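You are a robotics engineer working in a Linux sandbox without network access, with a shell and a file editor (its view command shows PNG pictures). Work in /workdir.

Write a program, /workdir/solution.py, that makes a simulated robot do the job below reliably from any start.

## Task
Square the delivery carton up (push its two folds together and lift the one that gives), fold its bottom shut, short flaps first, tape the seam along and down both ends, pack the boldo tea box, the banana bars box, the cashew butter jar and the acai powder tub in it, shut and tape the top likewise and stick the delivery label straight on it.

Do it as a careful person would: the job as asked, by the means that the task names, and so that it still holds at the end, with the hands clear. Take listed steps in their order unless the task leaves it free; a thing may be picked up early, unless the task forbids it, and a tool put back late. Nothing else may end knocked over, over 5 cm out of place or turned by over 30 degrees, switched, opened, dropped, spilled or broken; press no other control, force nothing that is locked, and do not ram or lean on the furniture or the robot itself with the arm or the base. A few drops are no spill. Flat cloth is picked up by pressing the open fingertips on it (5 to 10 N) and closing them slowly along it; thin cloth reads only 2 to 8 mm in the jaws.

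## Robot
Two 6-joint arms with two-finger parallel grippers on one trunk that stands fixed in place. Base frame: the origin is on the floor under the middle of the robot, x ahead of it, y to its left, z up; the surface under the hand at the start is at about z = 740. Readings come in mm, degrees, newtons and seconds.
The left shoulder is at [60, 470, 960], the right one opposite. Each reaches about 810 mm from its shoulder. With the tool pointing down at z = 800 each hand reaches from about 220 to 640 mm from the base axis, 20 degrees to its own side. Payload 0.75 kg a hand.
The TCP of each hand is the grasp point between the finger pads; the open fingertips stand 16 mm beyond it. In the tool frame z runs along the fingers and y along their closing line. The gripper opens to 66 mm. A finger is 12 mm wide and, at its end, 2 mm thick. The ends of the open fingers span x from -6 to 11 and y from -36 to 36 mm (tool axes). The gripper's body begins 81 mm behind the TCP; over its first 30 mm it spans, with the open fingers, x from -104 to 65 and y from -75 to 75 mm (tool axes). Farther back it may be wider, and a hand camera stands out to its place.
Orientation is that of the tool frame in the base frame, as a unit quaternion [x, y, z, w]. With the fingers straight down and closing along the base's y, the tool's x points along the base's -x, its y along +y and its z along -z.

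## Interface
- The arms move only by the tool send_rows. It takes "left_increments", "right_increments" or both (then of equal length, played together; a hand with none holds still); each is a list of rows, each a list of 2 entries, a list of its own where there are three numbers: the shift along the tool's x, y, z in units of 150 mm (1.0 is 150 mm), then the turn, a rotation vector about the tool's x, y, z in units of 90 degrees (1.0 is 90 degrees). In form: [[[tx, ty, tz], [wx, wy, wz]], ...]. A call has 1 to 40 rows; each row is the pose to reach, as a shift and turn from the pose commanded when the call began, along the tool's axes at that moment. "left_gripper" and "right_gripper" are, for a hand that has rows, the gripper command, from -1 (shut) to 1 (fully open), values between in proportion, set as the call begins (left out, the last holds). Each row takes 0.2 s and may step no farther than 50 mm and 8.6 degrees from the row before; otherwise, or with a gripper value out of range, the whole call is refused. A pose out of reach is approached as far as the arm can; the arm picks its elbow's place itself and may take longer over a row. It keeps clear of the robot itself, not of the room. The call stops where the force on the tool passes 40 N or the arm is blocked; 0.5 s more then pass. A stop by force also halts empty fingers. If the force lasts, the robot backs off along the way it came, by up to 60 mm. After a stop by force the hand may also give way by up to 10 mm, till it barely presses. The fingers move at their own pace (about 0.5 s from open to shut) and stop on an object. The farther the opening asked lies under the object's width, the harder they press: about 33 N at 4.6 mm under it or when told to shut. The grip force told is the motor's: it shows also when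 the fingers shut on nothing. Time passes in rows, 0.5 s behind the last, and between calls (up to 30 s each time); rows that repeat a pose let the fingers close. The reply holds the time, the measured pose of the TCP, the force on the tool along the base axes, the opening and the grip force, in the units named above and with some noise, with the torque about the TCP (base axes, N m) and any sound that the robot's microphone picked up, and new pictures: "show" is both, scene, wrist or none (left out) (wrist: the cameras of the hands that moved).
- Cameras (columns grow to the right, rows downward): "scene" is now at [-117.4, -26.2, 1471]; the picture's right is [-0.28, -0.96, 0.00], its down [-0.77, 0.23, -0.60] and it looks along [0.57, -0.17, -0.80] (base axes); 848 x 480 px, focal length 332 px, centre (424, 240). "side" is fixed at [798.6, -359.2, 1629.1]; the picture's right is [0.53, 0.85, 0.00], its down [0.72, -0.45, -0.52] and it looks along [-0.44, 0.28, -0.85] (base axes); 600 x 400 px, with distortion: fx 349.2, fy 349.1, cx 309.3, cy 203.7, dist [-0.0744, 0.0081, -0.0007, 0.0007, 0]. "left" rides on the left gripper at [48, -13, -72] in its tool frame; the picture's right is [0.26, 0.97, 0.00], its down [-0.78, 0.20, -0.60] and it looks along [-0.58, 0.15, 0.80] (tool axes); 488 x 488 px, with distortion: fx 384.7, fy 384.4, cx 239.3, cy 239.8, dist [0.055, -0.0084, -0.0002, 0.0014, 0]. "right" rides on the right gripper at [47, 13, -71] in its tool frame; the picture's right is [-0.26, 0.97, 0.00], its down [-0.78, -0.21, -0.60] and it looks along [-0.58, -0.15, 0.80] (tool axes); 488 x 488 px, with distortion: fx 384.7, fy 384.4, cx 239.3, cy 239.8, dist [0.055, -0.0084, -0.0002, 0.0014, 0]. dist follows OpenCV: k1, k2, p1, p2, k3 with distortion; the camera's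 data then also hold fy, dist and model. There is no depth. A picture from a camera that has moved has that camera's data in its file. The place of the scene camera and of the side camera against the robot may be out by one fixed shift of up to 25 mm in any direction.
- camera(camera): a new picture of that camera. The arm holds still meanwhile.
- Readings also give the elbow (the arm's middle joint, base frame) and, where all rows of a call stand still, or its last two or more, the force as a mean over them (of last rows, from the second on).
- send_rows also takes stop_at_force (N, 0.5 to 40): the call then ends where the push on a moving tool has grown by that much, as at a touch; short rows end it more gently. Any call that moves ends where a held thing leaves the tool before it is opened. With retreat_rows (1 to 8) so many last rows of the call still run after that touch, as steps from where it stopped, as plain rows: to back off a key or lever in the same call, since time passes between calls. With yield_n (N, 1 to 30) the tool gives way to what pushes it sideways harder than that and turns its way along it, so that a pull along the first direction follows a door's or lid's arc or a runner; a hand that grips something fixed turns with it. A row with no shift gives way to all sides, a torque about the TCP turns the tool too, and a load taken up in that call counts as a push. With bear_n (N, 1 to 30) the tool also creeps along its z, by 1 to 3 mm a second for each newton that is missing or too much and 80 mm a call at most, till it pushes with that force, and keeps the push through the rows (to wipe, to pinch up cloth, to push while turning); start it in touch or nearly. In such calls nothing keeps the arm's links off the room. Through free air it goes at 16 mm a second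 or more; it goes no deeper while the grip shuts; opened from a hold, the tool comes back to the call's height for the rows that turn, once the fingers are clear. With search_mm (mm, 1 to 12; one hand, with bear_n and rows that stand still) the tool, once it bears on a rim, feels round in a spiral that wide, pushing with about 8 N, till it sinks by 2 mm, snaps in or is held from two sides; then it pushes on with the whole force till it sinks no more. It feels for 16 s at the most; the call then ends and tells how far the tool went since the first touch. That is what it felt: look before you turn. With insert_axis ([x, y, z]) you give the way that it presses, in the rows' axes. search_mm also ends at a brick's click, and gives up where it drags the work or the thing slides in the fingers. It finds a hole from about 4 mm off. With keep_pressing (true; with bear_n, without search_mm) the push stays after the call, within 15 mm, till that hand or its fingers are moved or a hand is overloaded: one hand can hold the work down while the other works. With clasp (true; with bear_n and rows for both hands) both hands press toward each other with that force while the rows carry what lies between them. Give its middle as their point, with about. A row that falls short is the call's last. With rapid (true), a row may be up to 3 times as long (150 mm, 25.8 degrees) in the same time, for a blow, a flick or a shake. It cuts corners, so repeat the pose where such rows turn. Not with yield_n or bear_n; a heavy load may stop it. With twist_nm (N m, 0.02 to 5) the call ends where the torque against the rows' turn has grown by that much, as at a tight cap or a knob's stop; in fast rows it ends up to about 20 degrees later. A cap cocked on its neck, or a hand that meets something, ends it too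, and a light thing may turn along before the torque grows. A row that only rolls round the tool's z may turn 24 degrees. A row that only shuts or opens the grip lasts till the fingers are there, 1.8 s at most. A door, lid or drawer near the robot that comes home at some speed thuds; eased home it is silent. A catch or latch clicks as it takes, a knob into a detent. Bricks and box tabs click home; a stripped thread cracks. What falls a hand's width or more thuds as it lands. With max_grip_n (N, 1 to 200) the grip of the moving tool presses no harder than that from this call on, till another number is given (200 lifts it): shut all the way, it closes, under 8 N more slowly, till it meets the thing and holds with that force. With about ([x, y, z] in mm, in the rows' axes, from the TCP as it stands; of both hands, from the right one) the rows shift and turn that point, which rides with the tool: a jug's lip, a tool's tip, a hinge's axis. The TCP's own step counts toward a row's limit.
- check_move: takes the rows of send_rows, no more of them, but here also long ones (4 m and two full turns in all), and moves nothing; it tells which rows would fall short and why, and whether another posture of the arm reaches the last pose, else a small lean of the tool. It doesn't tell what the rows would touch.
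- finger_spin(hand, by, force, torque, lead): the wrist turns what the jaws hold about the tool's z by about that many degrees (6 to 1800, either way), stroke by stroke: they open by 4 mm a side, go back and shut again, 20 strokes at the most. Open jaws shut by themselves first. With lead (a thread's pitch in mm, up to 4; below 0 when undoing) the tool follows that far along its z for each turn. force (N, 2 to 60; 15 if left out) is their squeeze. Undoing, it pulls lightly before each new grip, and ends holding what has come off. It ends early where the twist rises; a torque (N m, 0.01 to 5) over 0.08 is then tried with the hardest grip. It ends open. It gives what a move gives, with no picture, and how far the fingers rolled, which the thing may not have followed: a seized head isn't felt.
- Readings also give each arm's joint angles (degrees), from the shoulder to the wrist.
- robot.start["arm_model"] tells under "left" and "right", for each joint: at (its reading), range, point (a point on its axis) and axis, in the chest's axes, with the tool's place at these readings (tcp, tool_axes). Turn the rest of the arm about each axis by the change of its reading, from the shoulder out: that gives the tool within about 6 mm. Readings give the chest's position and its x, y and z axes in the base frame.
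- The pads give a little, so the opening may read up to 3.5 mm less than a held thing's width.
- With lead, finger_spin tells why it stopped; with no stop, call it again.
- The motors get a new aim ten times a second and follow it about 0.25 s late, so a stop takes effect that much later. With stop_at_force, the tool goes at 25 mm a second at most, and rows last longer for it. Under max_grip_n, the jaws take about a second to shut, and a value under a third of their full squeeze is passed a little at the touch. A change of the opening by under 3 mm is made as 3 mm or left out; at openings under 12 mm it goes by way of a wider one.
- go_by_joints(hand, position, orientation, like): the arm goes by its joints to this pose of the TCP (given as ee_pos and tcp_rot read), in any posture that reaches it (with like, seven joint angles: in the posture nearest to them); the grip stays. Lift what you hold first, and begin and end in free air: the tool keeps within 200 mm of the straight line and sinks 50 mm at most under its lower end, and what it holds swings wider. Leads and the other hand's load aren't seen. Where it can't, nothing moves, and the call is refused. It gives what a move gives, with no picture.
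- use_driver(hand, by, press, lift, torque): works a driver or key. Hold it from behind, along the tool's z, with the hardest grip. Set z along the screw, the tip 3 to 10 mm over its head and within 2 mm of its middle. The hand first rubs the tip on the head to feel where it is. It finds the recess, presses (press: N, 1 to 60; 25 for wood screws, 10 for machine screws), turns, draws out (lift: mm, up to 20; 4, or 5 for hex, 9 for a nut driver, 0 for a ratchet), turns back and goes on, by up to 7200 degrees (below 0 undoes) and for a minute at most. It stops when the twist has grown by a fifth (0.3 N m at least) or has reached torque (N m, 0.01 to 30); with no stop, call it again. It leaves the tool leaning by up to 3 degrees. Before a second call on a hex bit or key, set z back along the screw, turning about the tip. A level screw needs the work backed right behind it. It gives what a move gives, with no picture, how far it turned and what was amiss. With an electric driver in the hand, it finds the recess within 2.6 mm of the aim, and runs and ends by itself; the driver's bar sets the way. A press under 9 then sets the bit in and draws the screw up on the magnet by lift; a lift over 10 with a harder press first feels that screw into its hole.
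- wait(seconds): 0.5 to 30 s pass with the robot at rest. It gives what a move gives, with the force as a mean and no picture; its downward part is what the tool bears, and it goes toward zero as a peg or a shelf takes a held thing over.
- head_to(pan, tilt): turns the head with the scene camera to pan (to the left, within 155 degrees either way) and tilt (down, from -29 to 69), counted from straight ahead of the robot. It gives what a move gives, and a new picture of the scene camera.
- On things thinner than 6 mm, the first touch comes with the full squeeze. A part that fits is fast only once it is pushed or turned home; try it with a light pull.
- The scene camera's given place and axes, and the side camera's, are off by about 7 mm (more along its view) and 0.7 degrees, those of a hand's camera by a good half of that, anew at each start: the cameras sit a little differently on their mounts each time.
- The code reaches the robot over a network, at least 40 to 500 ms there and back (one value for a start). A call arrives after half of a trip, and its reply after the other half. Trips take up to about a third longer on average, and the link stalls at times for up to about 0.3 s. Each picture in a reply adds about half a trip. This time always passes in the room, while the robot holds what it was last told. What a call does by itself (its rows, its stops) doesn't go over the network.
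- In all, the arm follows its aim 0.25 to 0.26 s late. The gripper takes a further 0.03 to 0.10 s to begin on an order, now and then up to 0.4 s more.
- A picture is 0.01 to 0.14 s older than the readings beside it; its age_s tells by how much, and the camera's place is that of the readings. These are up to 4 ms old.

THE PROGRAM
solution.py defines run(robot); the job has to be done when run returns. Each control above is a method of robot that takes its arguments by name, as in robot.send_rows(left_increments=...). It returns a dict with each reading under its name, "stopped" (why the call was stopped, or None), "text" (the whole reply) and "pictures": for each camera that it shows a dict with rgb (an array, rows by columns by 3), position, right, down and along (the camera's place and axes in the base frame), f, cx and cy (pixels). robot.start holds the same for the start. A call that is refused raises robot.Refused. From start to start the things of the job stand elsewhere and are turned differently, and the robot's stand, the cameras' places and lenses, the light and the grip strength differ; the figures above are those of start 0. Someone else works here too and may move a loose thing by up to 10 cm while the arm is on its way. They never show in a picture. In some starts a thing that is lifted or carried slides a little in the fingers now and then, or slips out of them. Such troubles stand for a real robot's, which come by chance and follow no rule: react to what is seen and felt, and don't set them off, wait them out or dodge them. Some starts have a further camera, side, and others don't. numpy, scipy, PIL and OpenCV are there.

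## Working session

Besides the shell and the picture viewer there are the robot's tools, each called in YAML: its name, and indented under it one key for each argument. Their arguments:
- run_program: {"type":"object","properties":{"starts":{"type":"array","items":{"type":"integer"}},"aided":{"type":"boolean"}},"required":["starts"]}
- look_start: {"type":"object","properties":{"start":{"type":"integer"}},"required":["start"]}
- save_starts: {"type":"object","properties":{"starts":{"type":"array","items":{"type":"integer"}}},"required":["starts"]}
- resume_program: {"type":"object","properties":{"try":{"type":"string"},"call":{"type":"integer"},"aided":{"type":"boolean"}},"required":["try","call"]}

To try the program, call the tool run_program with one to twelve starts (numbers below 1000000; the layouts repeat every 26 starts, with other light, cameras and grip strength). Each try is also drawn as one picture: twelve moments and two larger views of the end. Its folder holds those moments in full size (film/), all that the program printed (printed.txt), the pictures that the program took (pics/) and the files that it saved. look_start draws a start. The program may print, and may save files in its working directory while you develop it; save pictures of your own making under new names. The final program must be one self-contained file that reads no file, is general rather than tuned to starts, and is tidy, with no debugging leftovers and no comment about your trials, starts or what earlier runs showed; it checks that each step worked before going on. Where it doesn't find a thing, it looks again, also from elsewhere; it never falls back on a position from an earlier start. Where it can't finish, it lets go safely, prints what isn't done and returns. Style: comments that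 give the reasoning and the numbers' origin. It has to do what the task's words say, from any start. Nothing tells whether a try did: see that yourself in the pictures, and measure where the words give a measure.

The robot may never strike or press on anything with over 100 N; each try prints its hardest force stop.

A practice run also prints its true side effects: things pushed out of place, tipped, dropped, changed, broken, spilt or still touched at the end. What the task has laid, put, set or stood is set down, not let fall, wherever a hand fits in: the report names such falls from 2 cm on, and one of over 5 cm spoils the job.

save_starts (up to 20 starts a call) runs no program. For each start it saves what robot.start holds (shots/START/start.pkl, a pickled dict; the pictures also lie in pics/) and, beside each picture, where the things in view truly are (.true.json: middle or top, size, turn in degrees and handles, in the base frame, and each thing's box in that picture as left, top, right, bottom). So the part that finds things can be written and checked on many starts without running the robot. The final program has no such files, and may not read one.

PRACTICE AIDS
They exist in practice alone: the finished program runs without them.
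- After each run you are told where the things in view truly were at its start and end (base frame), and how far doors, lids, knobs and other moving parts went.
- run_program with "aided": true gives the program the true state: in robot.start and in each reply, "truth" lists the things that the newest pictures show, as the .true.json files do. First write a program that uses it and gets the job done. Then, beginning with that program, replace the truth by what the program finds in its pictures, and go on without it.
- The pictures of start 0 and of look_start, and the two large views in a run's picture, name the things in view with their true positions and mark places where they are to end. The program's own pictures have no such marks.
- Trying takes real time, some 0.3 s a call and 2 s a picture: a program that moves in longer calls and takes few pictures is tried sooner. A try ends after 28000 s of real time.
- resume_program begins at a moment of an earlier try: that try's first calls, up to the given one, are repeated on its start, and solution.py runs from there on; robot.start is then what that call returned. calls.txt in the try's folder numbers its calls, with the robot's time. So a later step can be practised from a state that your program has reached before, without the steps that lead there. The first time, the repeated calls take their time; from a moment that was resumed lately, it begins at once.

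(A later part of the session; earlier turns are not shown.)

```bash
cd /workdir; ls; ls runs | tail -20; nproc; free -g
```

```text
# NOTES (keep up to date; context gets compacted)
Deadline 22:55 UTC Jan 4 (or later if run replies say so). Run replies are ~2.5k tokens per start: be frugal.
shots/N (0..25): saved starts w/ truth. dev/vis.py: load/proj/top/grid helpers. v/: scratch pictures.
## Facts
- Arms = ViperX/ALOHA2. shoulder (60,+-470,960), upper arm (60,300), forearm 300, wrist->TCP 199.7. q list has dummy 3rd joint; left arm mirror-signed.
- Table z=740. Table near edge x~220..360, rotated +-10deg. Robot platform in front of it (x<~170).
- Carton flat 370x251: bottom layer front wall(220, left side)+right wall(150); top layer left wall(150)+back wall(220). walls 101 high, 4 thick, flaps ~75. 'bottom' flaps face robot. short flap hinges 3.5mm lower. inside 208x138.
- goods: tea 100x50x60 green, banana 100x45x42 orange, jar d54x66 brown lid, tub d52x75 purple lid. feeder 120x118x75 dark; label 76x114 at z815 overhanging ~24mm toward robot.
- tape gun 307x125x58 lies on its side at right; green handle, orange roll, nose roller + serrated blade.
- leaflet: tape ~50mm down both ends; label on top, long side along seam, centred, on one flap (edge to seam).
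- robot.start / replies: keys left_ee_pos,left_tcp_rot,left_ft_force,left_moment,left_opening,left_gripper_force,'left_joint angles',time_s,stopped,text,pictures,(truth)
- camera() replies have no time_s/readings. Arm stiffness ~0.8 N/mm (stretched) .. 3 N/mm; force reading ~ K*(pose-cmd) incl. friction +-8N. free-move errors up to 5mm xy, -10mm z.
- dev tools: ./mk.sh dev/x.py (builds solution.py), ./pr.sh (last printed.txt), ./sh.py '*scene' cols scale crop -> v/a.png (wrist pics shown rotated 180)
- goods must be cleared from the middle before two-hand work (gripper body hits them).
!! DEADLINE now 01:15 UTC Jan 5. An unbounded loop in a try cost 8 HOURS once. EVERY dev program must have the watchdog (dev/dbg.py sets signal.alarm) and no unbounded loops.
__pycache__
data
dev
dry.py
mk.sh
pics
pr.sh
runs
sh.py
shots
solution.py
src
start0
v
018_start0
019_start0
020_start0
021_start0
022_start0
023_start0
024_start0
025_start0
026_start0
027_start0
028_start0
029_start0
030_start0
031_start0
032_start0
033_start0
034_start0
035_start0
036_start0
037_start0
2
               total        used        free      shared  buff/cache   available
Mem:               3           0           3           0           0           3
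Swap:              0           0           0
```

```bash
cd /workdir; cat src/10_geom.py src/20_rig.py
```

```text
import itertools

import cv2
import numpy as np
from scipy.optimize import least_squares
from scipy.sparse.csgraph import dijkstra
from scipy.spatial.distance import cdist
from scipy.spatial.transform import Rotation

# Millimetres and degrees throughout; a pose is (position, matrix of axes).
X, Y, Z = np.eye(3)
TABLE = 740.0
HANDS = ("left", "right")


class Trouble(Exception):
    """A step cannot be done, or its check shows that it did not work."""


def vec(*v):
    return np.array(v, float)


def norm(v):
    return float(np.linalg.norm(v))


def unit(v):
    return np.asarray(v, float) / norm(v)


def sin(a):
    return np.sin(np.radians(a))


def cos(a):
    return np.cos(np.radians(a))


def atan2(y, x):
    return np.degrees(np.arctan2(y, x))


def acos(c):
    return np.degrees(np.arccos(np.clip(c, -1, 1)))


def wrap(a, period=360):
    return (a + period / 2) % period - period / 2


def rot_x(a):
    c, s = cos(a), sin(a)
    return np.array([[1, 0, 0], [0, c, -s], [0, s, c]])


def rot_y(a):
    c, s = cos(a), sin(a)
    return np.array([[c, 0, s], [0, 1, 0], [-s, 0, c]])


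def rot_z(a):
    c, s = cos(a), sin(a)
    return np.array([[c, -s, 0], [s, c, 0], [0, 0, 1]])


def turn(v):
    """The matrix of a rotation vector."""
    return cv2.Rodrigues(np.radians(np.asarray(v, float)))[0]


def turn_of(R):
    """The rotation vector of a matrix."""
    return Rotation.from_matrix(R).as_rotvec(degrees=True)


def tool(z, y):
    """Tool axes with the fingers along z, closing as nearly along y as may be."""
    z = unit(z)
    y = unit(y - z * np.dot(y, z))
    return np.column_stack([np.cross(y, z), y, z])


def leaning(toward, lean, roll=0):
    """Tool axes with the fingers leant from straight down toward a level direction.

    Without roll they close in the plane of the lean.
    """
    return tool(toward * sin(lean) - Z * cos(lean), toward * cos(lean) + Z * sin(lean)) @ rot_z(roll)


def tip_at(p, R):
    """The pose that has the middle between the fingertips at p."""
    return p - R[:, 2] * TIP, R


def shifted(pose, by):
    return pose[0] + by, pose[1]


def between(a, b, t):
    return a[0] + (b[0] - a[0]) * t, a[1] @ turn(turn_of(a[1].T @ b[1]) * t)


# ---------------------------------------------------------------- kinematics
# Link lengths and ranges as robot.start["arm_model"] gives them, without the
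# fixed third joint. The left arm counts three of its joints the other way.
SHOULDER = {"left": vec(60, 470, 960), "right": vec(60, -470, 960)}
SENSE = {"left": vec(-1, 1, 1, -1, 1, -1), "right": np.ones(6)}
ELBOW, FOREARM, HAND = vec(60, 0, 300), 300.0, 199.7
LOWEST = vec(-175, -104, 2, -175, -105, -175) + 3
HIGHEST = vec(175, 70, 178, 175, 126, 175) - 3
BENT = 8.0       # rows fall short where the wrist is straighter than this
STRETCH = 598.0  # shoulder to wrist at most; the straight arm measures 606
TIP = 16.0       # the fingertips' stand beyond the TCP


def chain(hand, q):
    """The TCP's pose, and each joint's axis with a point on it."""
    q = q * SENSE[hand]
    waist = rot_z(q[0])
    upper = waist @ rot_y(q[1])
    fore = upper @ rot_y(q[2] - 90)
    rolled = fore @ rot_x(q[3])
    bent = rolled @ rot_y(q[4])
    shoulder = SHOULDER[hand]
    elbow = shoulder + upper @ ELBOW
    wrist = elbow + fore[:, 0] * FOREARM
    axes = np.array([Z, waist[:, 1], waist[:, 1], fore[:, 0], rolled[:, 1], bent[:, 0]])
    pose = wrist + bent[:, 0] * HAND, bent @ rot_x(q[5]) @ rot_y(90)
    return pose, axes * SENSE[hand][:, None], np.array([shoulder, shoulder, elbow, wrist, wrist, wrist])


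def forward(hand, q):
    return chain(hand, q)[0]


def posture(hand, pose, bend=1):
    """The joint angles for a pose with the wrist bent to the side of that sign; None if out of reach."""
    p, R = pose
    d = p - R[:, 2] * HAND - SHOULDER[hand]
    far, upper = norm(d), norm(ELBOW)
    if not 100 < far < STRETCH:
        return None
    crank = atan2(ELBOW[0], ELBOW[2])
    waist = atan2(d[1], d[0])
    lift = atan2(np.hypot(d[0], d[1]), d[2]) - crank \
        - acos((upper ** 2 + far ** 2 - FOREARM ** 2) / (2 * upper * far))
    elbow = 180 + crank - acos((upper ** 2 + FOREARM ** 2 - far ** 2) / (2 * upper * FOREARM))
    M = (rot_z(waist) @ rot_y(lift + elbow - 90)).T @ R @ rot_y(-90)
    s = np.sign(bend)
    q = SENSE[hand] * (waist, lift, elbow, atan2(s * M[1, 0], -s * M[2, 0]), s * acos(M[0, 0]),
                       atan2(s * M[0, 1], s * M[0, 2]))
    return q if np.all(q >= LOWEST) and np.all(q <= HIGHEST) and abs(q[4]) >= BENT else None


def weight_torques(hand, q, load):
    """Gravity's torque on each joint (N m), with rough link masses and a load (kg) at the TCP."""
    (p, R), axes, points = chain(hand, q)
    torques = np.zeros(6)
    for mass, at, joints in ((0.85, points[2], 2), (0.6, points[3], 3),
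                             (0.7, p - 100 * R[:, 2], 6), (load, p, 6)):
        arms = np.cross(at - points[:joints], -Z)
        torques[:joints] += mass * 9.81e-3 * (arms * axes[:joints]).sum(1)
    return torques


# -------------------------------------------------------------------- motion
# How the soft joints miss their aim, fitted to aimed and read joint angles:
# degrees per N m of weight, and the lag by friction, which grows with the
# weight at the shoulder.
SAG = vec(0, 0.16, 0.08, 0.65, 0.27, 0)
LAG = vec(0.14, 0.14, 0.42, 0.25, 0.28, 0.2)
LAG_PER_NM = vec(0, 0.095, 0, 0, 0, 0)
GIVE = vec(0.45, 0.13, 0.13, 0.4, 0.6, 0)  # degrees per N m, from pressing on a table
ROW_MM, ROW_DEG, ROW_JOINT = 45.0, 7.6, 14.0  # a row's limits, less room for that correction
WIDE = 66.0


class Arm:
    """One arm's aim, and the command that brings the soft joints there."""

    def __init__(self, hand):
        self.hand = hand
        self.zero = np.zeros(6)  # true joint angles less their readings
        self.way = np.zeros(6)   # which way each joint last moved
        self.trim = np.zeros(6)  # what settling has added to the aim
        self.load = 0.0          # kg in the hand
        self.push = np.zeros(3)  # N that the tool is to press with
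        self.q = None            # the joint angles aimed at
        self.sent = None         # the pose that the robot holds as commanded

    @property
    def aim(self):
        return forward(self.hand, self.q)

    def command(self, q):
        self.way = np.clip(self.way + (q - self.q) / 0.2, -1, 1)
        self.trim = self.trim * np.exp(-np.abs(q - self.q).max() / 60)  # it holds for one posture only
        self.q = q
        torques = weight_torques(self.hand, q, self.load)
        lag = (LAG + LAG_PER_NM * np.abs(torques)) * self.way
        (p, _), axes, points = chain(self.hand, q)
        press = GIVE * (np.cross(p - points, self.push) * axes).sum(1) / 1000
        return q + self.trim - self.zero - SAG * torques + lag + press


class Rig:
    """The robot, moved by true poses in the base frame."""

    def __init__(self, robot):
        self.robot = robot
        self.now = robot.start
        self.arms = {hand: Arm(hand) for hand in HANDS}
        self.heard = []

    def call(self, name, **arguments):
        reply = getattr(self.robot, name)(**arguments)
        if "time_s" in reply:
            self.now = reply
        return reply

    def read_joints(self, hand):
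        return np.delete(vec(*self.now[hand + "_joint angles"]), 2)

    def read_pose(self, hand):
        return vec(*self.now[hand + "_ee_pos"]), Rotation.from_quat(self.now[hand + "_tcp_rot"]).as_matrix()

    def joints(self, hand):
        return self.read_joints(hand) + self.arms[hand].zero

    def pose(self, hand):
        """Where the TCP truly is. The read pose is finer than the rounded joint angles."""
        (p, R), (p0, R0) = forward(hand, self.joints(hand)), forward(hand, self.read_joints(hand))
        read = self.read_pose(hand)
        return read[0] + p - p0, R @ R0.T @ read[1]

    def miss(self, hand):
        return self.pose(hand)[0] - self.arms[hand].aim[0]

    def opening(self, hand):
        return self.now[hand + "_opening"]

    def swing(self, hand, q):
        """Go to a posture by the robot's own joint move, which also crosses a straight wrist."""
        arm = self.arms[hand]
        if arm.q is None:
            arm.q = self.joints(hand)
        before = arm.q, arm.way, arm.trim
        arm.trim, arm.push = np.zeros(6), np.zeros(3)
        command = arm.command(q)
        p, R = forward(hand, command)
        try:
            reply = self.call("go_by_joints", hand=hand, position=p.tolist(),
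                              orientation=Rotation.from_matrix(R).as_quat().tolist(),
                              like=np.insert(command, 2, 0).tolist())
        except self.robot.Refused as why:
            arm.q, arm.way, arm.trim = before
            raise Trouble(f"the {hand} arm refuses a joint move: {why}")
        arm.sent = p, R
        if reply["stopped"]:
            self.lose_track([hand], reply["stopped"])

    def lose_track(self, hands, why):
        for hand in hands:
            arm = self.arms[hand]
            arm.q, arm.sent, arm.trim = self.joints(hand), self.read_pose(hand), np.zeros(6)
        raise Trouble(f"a move was stopped: {why}")

    def play(self, tracks, grip=None, push=None, **options):
        """Send tracks of joint angles, a row each. By hand: grip, openings in mm; push, forces in N."""
        for hand in tracks:
            self.arms[hand].push = (push or {}).get(hand, np.zeros(3))
        rows = {hand: [self.arms[hand].sent] for hand in tracks}
        for step in zip(*tracks.values()):
            legs = [(rows[hand][-1], forward(hand, self.arms[hand].command(q))) for hand, q in zip(tracks, step)]
            # Where friction changes its sign the command jumps, and the row may have to be split.
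            parts = 1 + int(max(max(norm(b[0] - a[0]) / 49.5, norm(turn_of(a[1].T @ b[1])) / 8.4) for a, b in legs))
            for hand, (a, b) in zip(tracks, legs):
                rows[hand] += [between(a, b, (k + 1) / parts) for k in range(parts)]
        length = len(next(iter(rows.values()))) - 1
        for first in range(0, length, 40):
            arguments = dict(options)
            if first + 40 < length:
                arguments.pop("show", None)
            for hand in tracks:
                arm = self.arms[hand]
                (p0, R0), *poses = rows[hand][first:first + 41]
                arguments[hand + "_increments"] = [
                    [(R0.T @ (p - p0) / 150).tolist(), (turn_of(R0.T @ R) / 90).tolist()] for p, R in poses]
                arm.sent = poses[-1]
                if grip and hand in grip and not first:
                    arguments[hand + "_gripper"] = float(2 * grip[hand] / WIDE - 1)
            reply = self.call("send_rows", **arguments)
            if reply["stopped"] or "out of reach" in reply["text"]:
                self.lose_track(tracks, reply["stopped"] or "a row fell short")
        return reply

    def tracks(self, ways, pace=ROW_MM, start=None):
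        """Joint angles along straight lines through each hand's poses, the hands in step."""
        q = {hand: (start or {}).get(hand, self.arms[hand].q) for hand in ways}
        tracks = {hand: [] for hand in ways}
        for leg in range(len(next(iter(ways.values())))):
            ends = {hand: (forward(hand, q[hand]), ways[hand][leg]) for hand in ways}
            mm = pace[leg] if np.ndim(pace) else pace
            rows = max(max(norm(b[0] - a[0]) / mm, norm(turn_of(a[1].T @ b[1])) / ROW_DEG)
                       for a, b in ends.values())
            step = 1 / max(1, np.ceil(rows - 1e-6))
            done = 0.0
            while done < 1 - 1e-6:
                # Near a straight wrist the forearm spins fast, so the row is cut down.
                for share in (1, 0.5, 0.25, 0.12):
                    t = min(1.0, done + step * share)
                    new = {hand: posture(hand, between(*ends[hand], t), q[hand][4]) for hand in ways}
                    if all(new[hand] is not None and np.abs(new[hand] - q[hand]).max() < ROW_JOINT
                           for hand in ways):
                        break
                else:
                    raise Trouble("out of reach: " + ", ".join(
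                        f"{hand} {ends[hand][1][0].round()} from {q[hand].round()}" for hand in ways))
                q, done = new, t
                for hand in ways:
                    tracks[hand].append(q[hand])
        return tracks

    def move(self, pace=ROW_MM, rest=0, grip=None, **rest_of):
        """Move left= and right= through a pose or a list of poses; pace is mm a row, or one a leg."""
        ways = {hand: rest_of.pop(hand) for hand in HANDS if hand in rest_of}
        ways = {hand: way if isinstance(way, list) else [way] for hand, way in ways.items()}
        tracks = self.tracks(ways, pace)
        return self.play({hand: track + track[-1:] * rest for hand, track in tracks.items()}, grip, **rest_of)

    def go(self, hand, way, opening=None, push=None, **options):
        return self.move(grip=None if opening is None else {hand: opening},
                         push=None if push is None else {hand: push}, **{hand: way}, **options)

    def grip(self, rows=3, force=200, **openings):
        """Set openings. The rows give a late gripper time: 0.5 s to begin and 0.5 s to shut."""
        return self.play({hand: [self.arms[hand].q] * rows for hand in openings}, openings, max_grip_n=force)

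    def settle(self, *hands, within=1.5):
        """Correct what the joints still miss their aim by. Only for a hand in free air."""
        for _ in range(2):
            off = [hand for hand in hands if norm(self.miss(hand)) > within]
            if not off:
                return
            for hand in off:
                arm = self.arms[hand]
                error = np.clip(arm.q - self.joints(hand), -1.5, 1.5)
                error[np.abs(error) < 0.12] = 0
                arm.trim = arm.trim + error
                arm.way = np.where(error != 0, np.sign(error), arm.way)
            self.play({hand: [self.arms[hand].q] for hand in off})
```

```bash
cd /workdir; cat src/25_room.py src/40_carton.py src/50_gun.py; cat mk.sh pr.sh
```

```text
# ------------------------------------------------------------- keeping clear
def hand_spheres():
    """Spheres that fill the hand as the scene camera shows it: x, y, z, radius, and the finger's side."""
    spheres = []
    for side, z in itertools.product((-1, 1), np.arange(14, -78, -9)):
        wide, thick = min(5 + 0.31 * (TIP - z), 27), min(2 + 0.41 * (TIP - z), 27)
        r = min(thick / 2, 7)
        spheres += [(x * (wide - r), side * (thick - r), z, r, side) for x in (-1, 0, 1)]
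    spheres += [(x, y, -88, 13, 0) for x in (-15, 15) for y in np.linspace(-66, 66, 9)]  # the rail
    spheres += [(-15, 0, -122, 34, 0), (-55, 0, -125, 18, 0), (-90, 0, -118, 28, 0)]     # motor and bracket
    spheres += [(52, y, -84, 15, 0) for y in (-12, 12)] + [(0, 0, -160, 35, 0)]          # camera and wrist
    return np.array(spheres)


HAND_SPHERES = hand_spheres()
ROOMY = 20.0  # a gap that covers the errors of sight and of the soft joints in fast moves


def box_gaps(points, boxes):
    """Each point's distance from the nearest box (middle, axes, half sizes); below 0 inside."""
    middle, axes, half = (np.array(part) for part in zip(*boxes))
    out = np.abs((points - middle[:, None]) @ axes) - half[:, None]
    return (np.linalg.norm(np.maximum(out, 0), axis=2) + np.minimum(out.max(2), 0)).min(0)


def rows_between(hand, a, b):
    """Joint angles, a row each, along the straight line in joint space from a to b."""
    poses = [forward(hand, a + (b - a) * t) for t in np.linspace(0, 1, 7)]
    rows = max(np.abs(b - a).max() / ROW_JOINT, *(
        6 * max(norm(v[0] - u[0]) / ROW_MM, norm(turn_of(u[1].T @ v[1])) / ROW_DEG) for u, v in zip(poses, poses[1:])))
    return list(np.linspace(a, b, int(rows) + 2)[1:])


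class Way(list):
    """Poses to pass, and the posture in which to begin."""

    def __init__(self, poses, start):
        super().__init__(poses)
        self.start = start


class Room(Rig):
    """The robot among the things that it knows of, each a list of boxes."""

    def __init__(self, robot):
        super().__init__(robot)
        self.boxes = {"table": [(vec(700, 0, TABLE - 50), np.eye(3), vec(900, 1500, 50))],
                      "platform": [(vec(-112, 0, 742), np.eye(3), vec(300, 700, 100))]}  # as check_move bounds it
        self.held = {hand: np.zeros((0, 5)) for hand in HANDS}  # spheres of what a hand carries
        self.dice = np.random.default_rng(0)

    def spheres(self, hand, q, opening):
        (p, R), _, points = chain(hand, q)
        own = np.vstack([HAND_SPHERES, self.held[hand]])
        links = np.vstack([np.linspace(points[3], points[2], 9), np.linspace(points[2], points[1], 6)[1:-1]])
        return (np.vstack([p + (own[:, :3] + own[:, 4:] * Y * opening / 2) @ R.T, links]),
                np.r_[own[:, 3], np.full(len(links), 38.0)])

    def gauge(self, hand, opening=None, skip=()):
        """A function that tells a posture's gap to the things and the other arm, but for those to skip."""
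        opening = self.opening(hand) if opening is None else opening
        boxes = [box for name, group in self.boxes.items() if name not in skip for box in group]
        others = [self.spheres(h, self.arms[h].q, self.opening(h)) for h in HANDS if h != hand and h not in skip]

        def gap(q):
            points, radii = self.spheres(hand, q, opening)
            gaps = box_gaps(points, boxes)
            for at, size in others:
                gaps = np.minimum(gaps, (cdist(points, at) - size).min(1))
            return (gaps - radii).min()
        return gap

    def judge(self, hand, way, gap):
        """The least gap along a way, and how awkward its postures are."""
        try:
            track = np.array(self.tracks({hand: way}, 25, {hand: way.start})[hand])
        except Trouble:
            return -np.inf, 0
        straight = max(0, 30 - np.abs(track[:, 4]).min()) + max(0, 55 - track[:, 2].min())
        twisted = max(0, np.abs(track[:, [3, 5]]).max() - 155)
        far = np.abs(way.start - self.arms[hand].q).max()
        return min(map(gap, track)), 0.3 * (straight + twisted) + 0.02 * far

    def choose(self, hand, ways, opening=None, skip=(), least=3.0):
        """Of several lists of poses that would do, the one with most room; the earlier, the better liked."""
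        best, best_score, gauge = None, -np.inf, self.gauge(hand, opening, skip)
        for (rank, poses), bend in itertools.product(enumerate(ways), (1, -1)):
            if best_score > ROOMY - 0.1 * rank:
                break
            if all(posture(hand, pose, bend) is not None for pose in poses):
                way = Way(poses, posture(hand, poses[0], bend))
                gap, awkward = self.judge(hand, way, gauge)
                score = min(gap, ROOMY) - awkward - 0.1 * rank
                if gap >= least and score > best_score:
                    best, best_score = way, score
        if best is None:
            raise Trouble(f"the {hand} hand has no room or reach for its next move")
        return best

    def route(self, hand, goal, opening):
        """Rows to a posture: the shortest chain of free joint moves by way of poses above and behind both ends."""
        ends = [self.arms[hand].q, goal]
        gap = self.gauge(hand, max(opening, self.opening(hand)))
        tight = [(forward(hand, q)[0], gap(q)) for q in ends]

        def free(q):
            # An end may lie close to things; the gap has to grow from there.
            p = forward(hand, q)[0]
            return gap(q) >= min(ROOMY, *(g - 2 + 0.12 * norm(p - at) for at, g in tight))

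        def passable(a, b):
            steps = 2 + int(np.abs(b - a) @ vec(11, 11, 8, 3, 4, 2) / 25)  # mm a degree, each joint
            return all(map(free, self.dice.permutation(np.linspace(a, b, steps))))

        nodes = list(ends)
        for q, back, up in itertools.product(ends, (0, 50, 130), (0, 50, 130, 250)):
            p, R = forward(hand, q)
            nodes.append(posture(hand, (p - back * R[:, 2] + up * Z, R), q[4]) if back or up else None)
        for t in self.dice.random(80):
            q = ends[0] + (goal - ends[0]) * t + self.dice.normal(vec(0, -15, -10, 0, 0, 0), 20)
            nodes.append(np.clip(q, LOWEST + 10, HIGHEST - 10))
        if ends[0][4] * goal[4] < 0:
            nodes += [np.r_[q[:4], bend, q[5]] for q in nodes[-40:] for bend in (-BENT - 2, BENT + 2)]
        nodes = np.array(ends + [q for q in nodes[2:] if q is not None and abs(q[4]) >= BENT and free(q)])
        scaled = nodes * vec(2, 2, 1.7, 1, 1, 1)
        cost, passed = cdist(scaled, scaled) + 5, set()
        # The wrist goes over to its other side only by a short step of that joint alone.
        rest = np.delete(nodes, 4, 1)
        cost[(np.outer(nodes[:, 4], nodes[:, 4]) < 0) & (cdist(rest, rest) > 0)] = np.inf
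        cost[(np.outer(nodes[:, 4], nodes[:, 4]) < -(BENT + 3) ** 2)] = np.inf
        for _ in range(300):
            length, before = dijkstra(cost, indices=1, return_predecessors=True)
            if np.isinf(length[0]):
                break
            path = [0]
            while path[-1] != 1:
                path.append(before[path[-1]])
            for a, b in zip(path, path[1:]):
                if (a, b) not in passed and not passable(nodes[a], nodes[b]):
                    cost[a, b] = cost[b, a] = np.inf
                    break
                passed.add((a, b))
            else:
                rows = [q for a, b in zip(path, path[1:]) for q in rows_between(hand, nodes[a], nodes[b])]
                return [q for q in rows if abs(q[4]) >= BENT]
        raise Trouble(f"the {hand} arm finds no free way")

    def travel(self, grip=None, **options):
        """Take left= and right= through free air to where their ways begin, together where they keep apart."""
        ways = {hand: options.pop(hand) for hand in list(options) if hand in HANDS}
        tracks = {hand: self.route(hand, way.start, (grip or {}).get(hand, 0)) for hand, way in ways.items()}
        rows = max(map(len, tracks.values()))
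        tracks = {hand: track + track[-1:] * (rows - len(track)) for hand, track in tracks.items()}
        over = [hand for hand in ways if ways[hand].start[4] * self.arms[hand].q[4] < 0]

        def apart(*step):
            (a, r), (b, s) = (self.spheres(hand, q, WIDE) for hand, q in zip(tracks, step))
            return (cdist(a, b) - s - r[:, None]).min() > ROOMY

        if len(ways) == 2 and (over or not all(map(apart, *tracks.values()))):
            return [self.travel(grip, **{hand: way}, **options) for hand, way in ways.items()][-1]
        for hand in over:
            row = next(k for k, q in enumerate(tracks[hand]) if q[4] * self.arms[hand].q[4] < 0)
            self.play({hand: tracks[hand][:row] or [self.arms[hand].q]}, grip)
            tracks[hand] = tracks[hand][row:]
            self.swing(hand, tracks[hand][0])
        return self.play(tracks, grip, **options)


# ---------------------------------------------------------------- the carton
# Its measures, taken from pictures: the creases lie on the inner faces, and the
# short flaps hinge one board lower so that the long ones close over them.
LONG, SHORT, HIGH, BOARD, FLAP, SLOT = 220.0, 150.0, 101.0, 3.5, 76.0, 3.0


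def carton_boxes(middle, axes, near=(0, 0), far=(0, 0)):
    """The squared carton's boards. Axes: along the seam, across it, out of the near end.

    near and far: how far the short and the long flaps of each end are folded in.
    """
    boxes = []
    for quarter in range(4):
        wall = axes @ rot_z(90 * quarter)
        long = quarter % 2
        out, wide = ((SHORT, LONG) if long else (LONG, SHORT))
        at = middle + wall[:, 0] * (out + BOARD) / 2
        boxes.append((at, wall, vec(BOARD, wide, HIGH) / 2))
        for end, angles in ((wall, near), (wall @ rot_x(180), far)):
            flap = end @ rot_y(-angles[long])
            hinge = at + end[:, 2] * (HIGH / 2 - BOARD * (1 - long))
            boxes.append((hinge + flap[:, 2] * FLAP / 2, flap, vec(BOARD, wide - 2 * SLOT, FLAP) / 2))
    return boxes


# -------------------------------------------------------------- the tape gun
# Measured in pictures, in the gun's axes: from the handle toward the nose,
# toward the blade's side, and up the roll's axis. The origin is where the hand
# grips, on the handle next to the roll, so that the weight has little lever.
ROLL, ROLL_R = vec(80, 27, 0), 53.5
ROLLER, ROLLER_R = vec(185.5, -31.5, 0), 13.0
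BLADE = vec(176, -1, 0)
HANDLE_END = vec(-109, 0, 0)
GUN_HALF = 29.0
GUN_TO_TOOL = np.diag([-1.0, 1, -1])


def gun_boxes(p, axes):
    parts = [(ROLL, a, vec(ROLL_R, 0.42 * ROLL_R, GUN_HALF)) for a in (0, 45, 90, 135)]
    parts += [(vec(-44, 0, 0), 0, vec(65, 10, 14)), (vec(160, -9, 0), -35, vec(48, 19, GUN_HALF))]
    return [(p + axes @ at, axes @ rot_z(a), half) for at, a, half in parts]


def gun_spheres():
    """The held gun, in the tool frame."""
    outline = [ROLL + rot_z(a) @ X * (ROLL_R - 13) for a in range(0, 360, 30)]
    outline += [*np.linspace(ROLLER, ROLL, 6)[:4], *np.linspace(HANDLE_END + 10 * X, -25 * X, 5)]
    return np.array([(*GUN_TO_TOOL @ (p + Z * z), 13, 0) for p in outline for z in (-16, 16)])


#!/bin/sh
# mk.sh "experiment.py ..." [checkpoint.pkl]
cd /workdir; cat src/*.py dev/dbg.py $1 dev/tail.py > solution.py
if [ -n "$2" ]; then python3 -c "
import base64,zlib,pickletools,re
b=open('$2','rb').read(); open('solution.py','a').write('\nRESUME=%r\n'%base64.b64encode(zlib.compress(b)))"; grep "checkpoint $(basename $2 .pkl | cut -c4-) " $(dirname $2)/log.txt; fi
python3 -m py_compile solution.py
#!/bin/sh
cat $(ls -d /workdir/runs/* | sort -V | tail -1)/log.txt
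```

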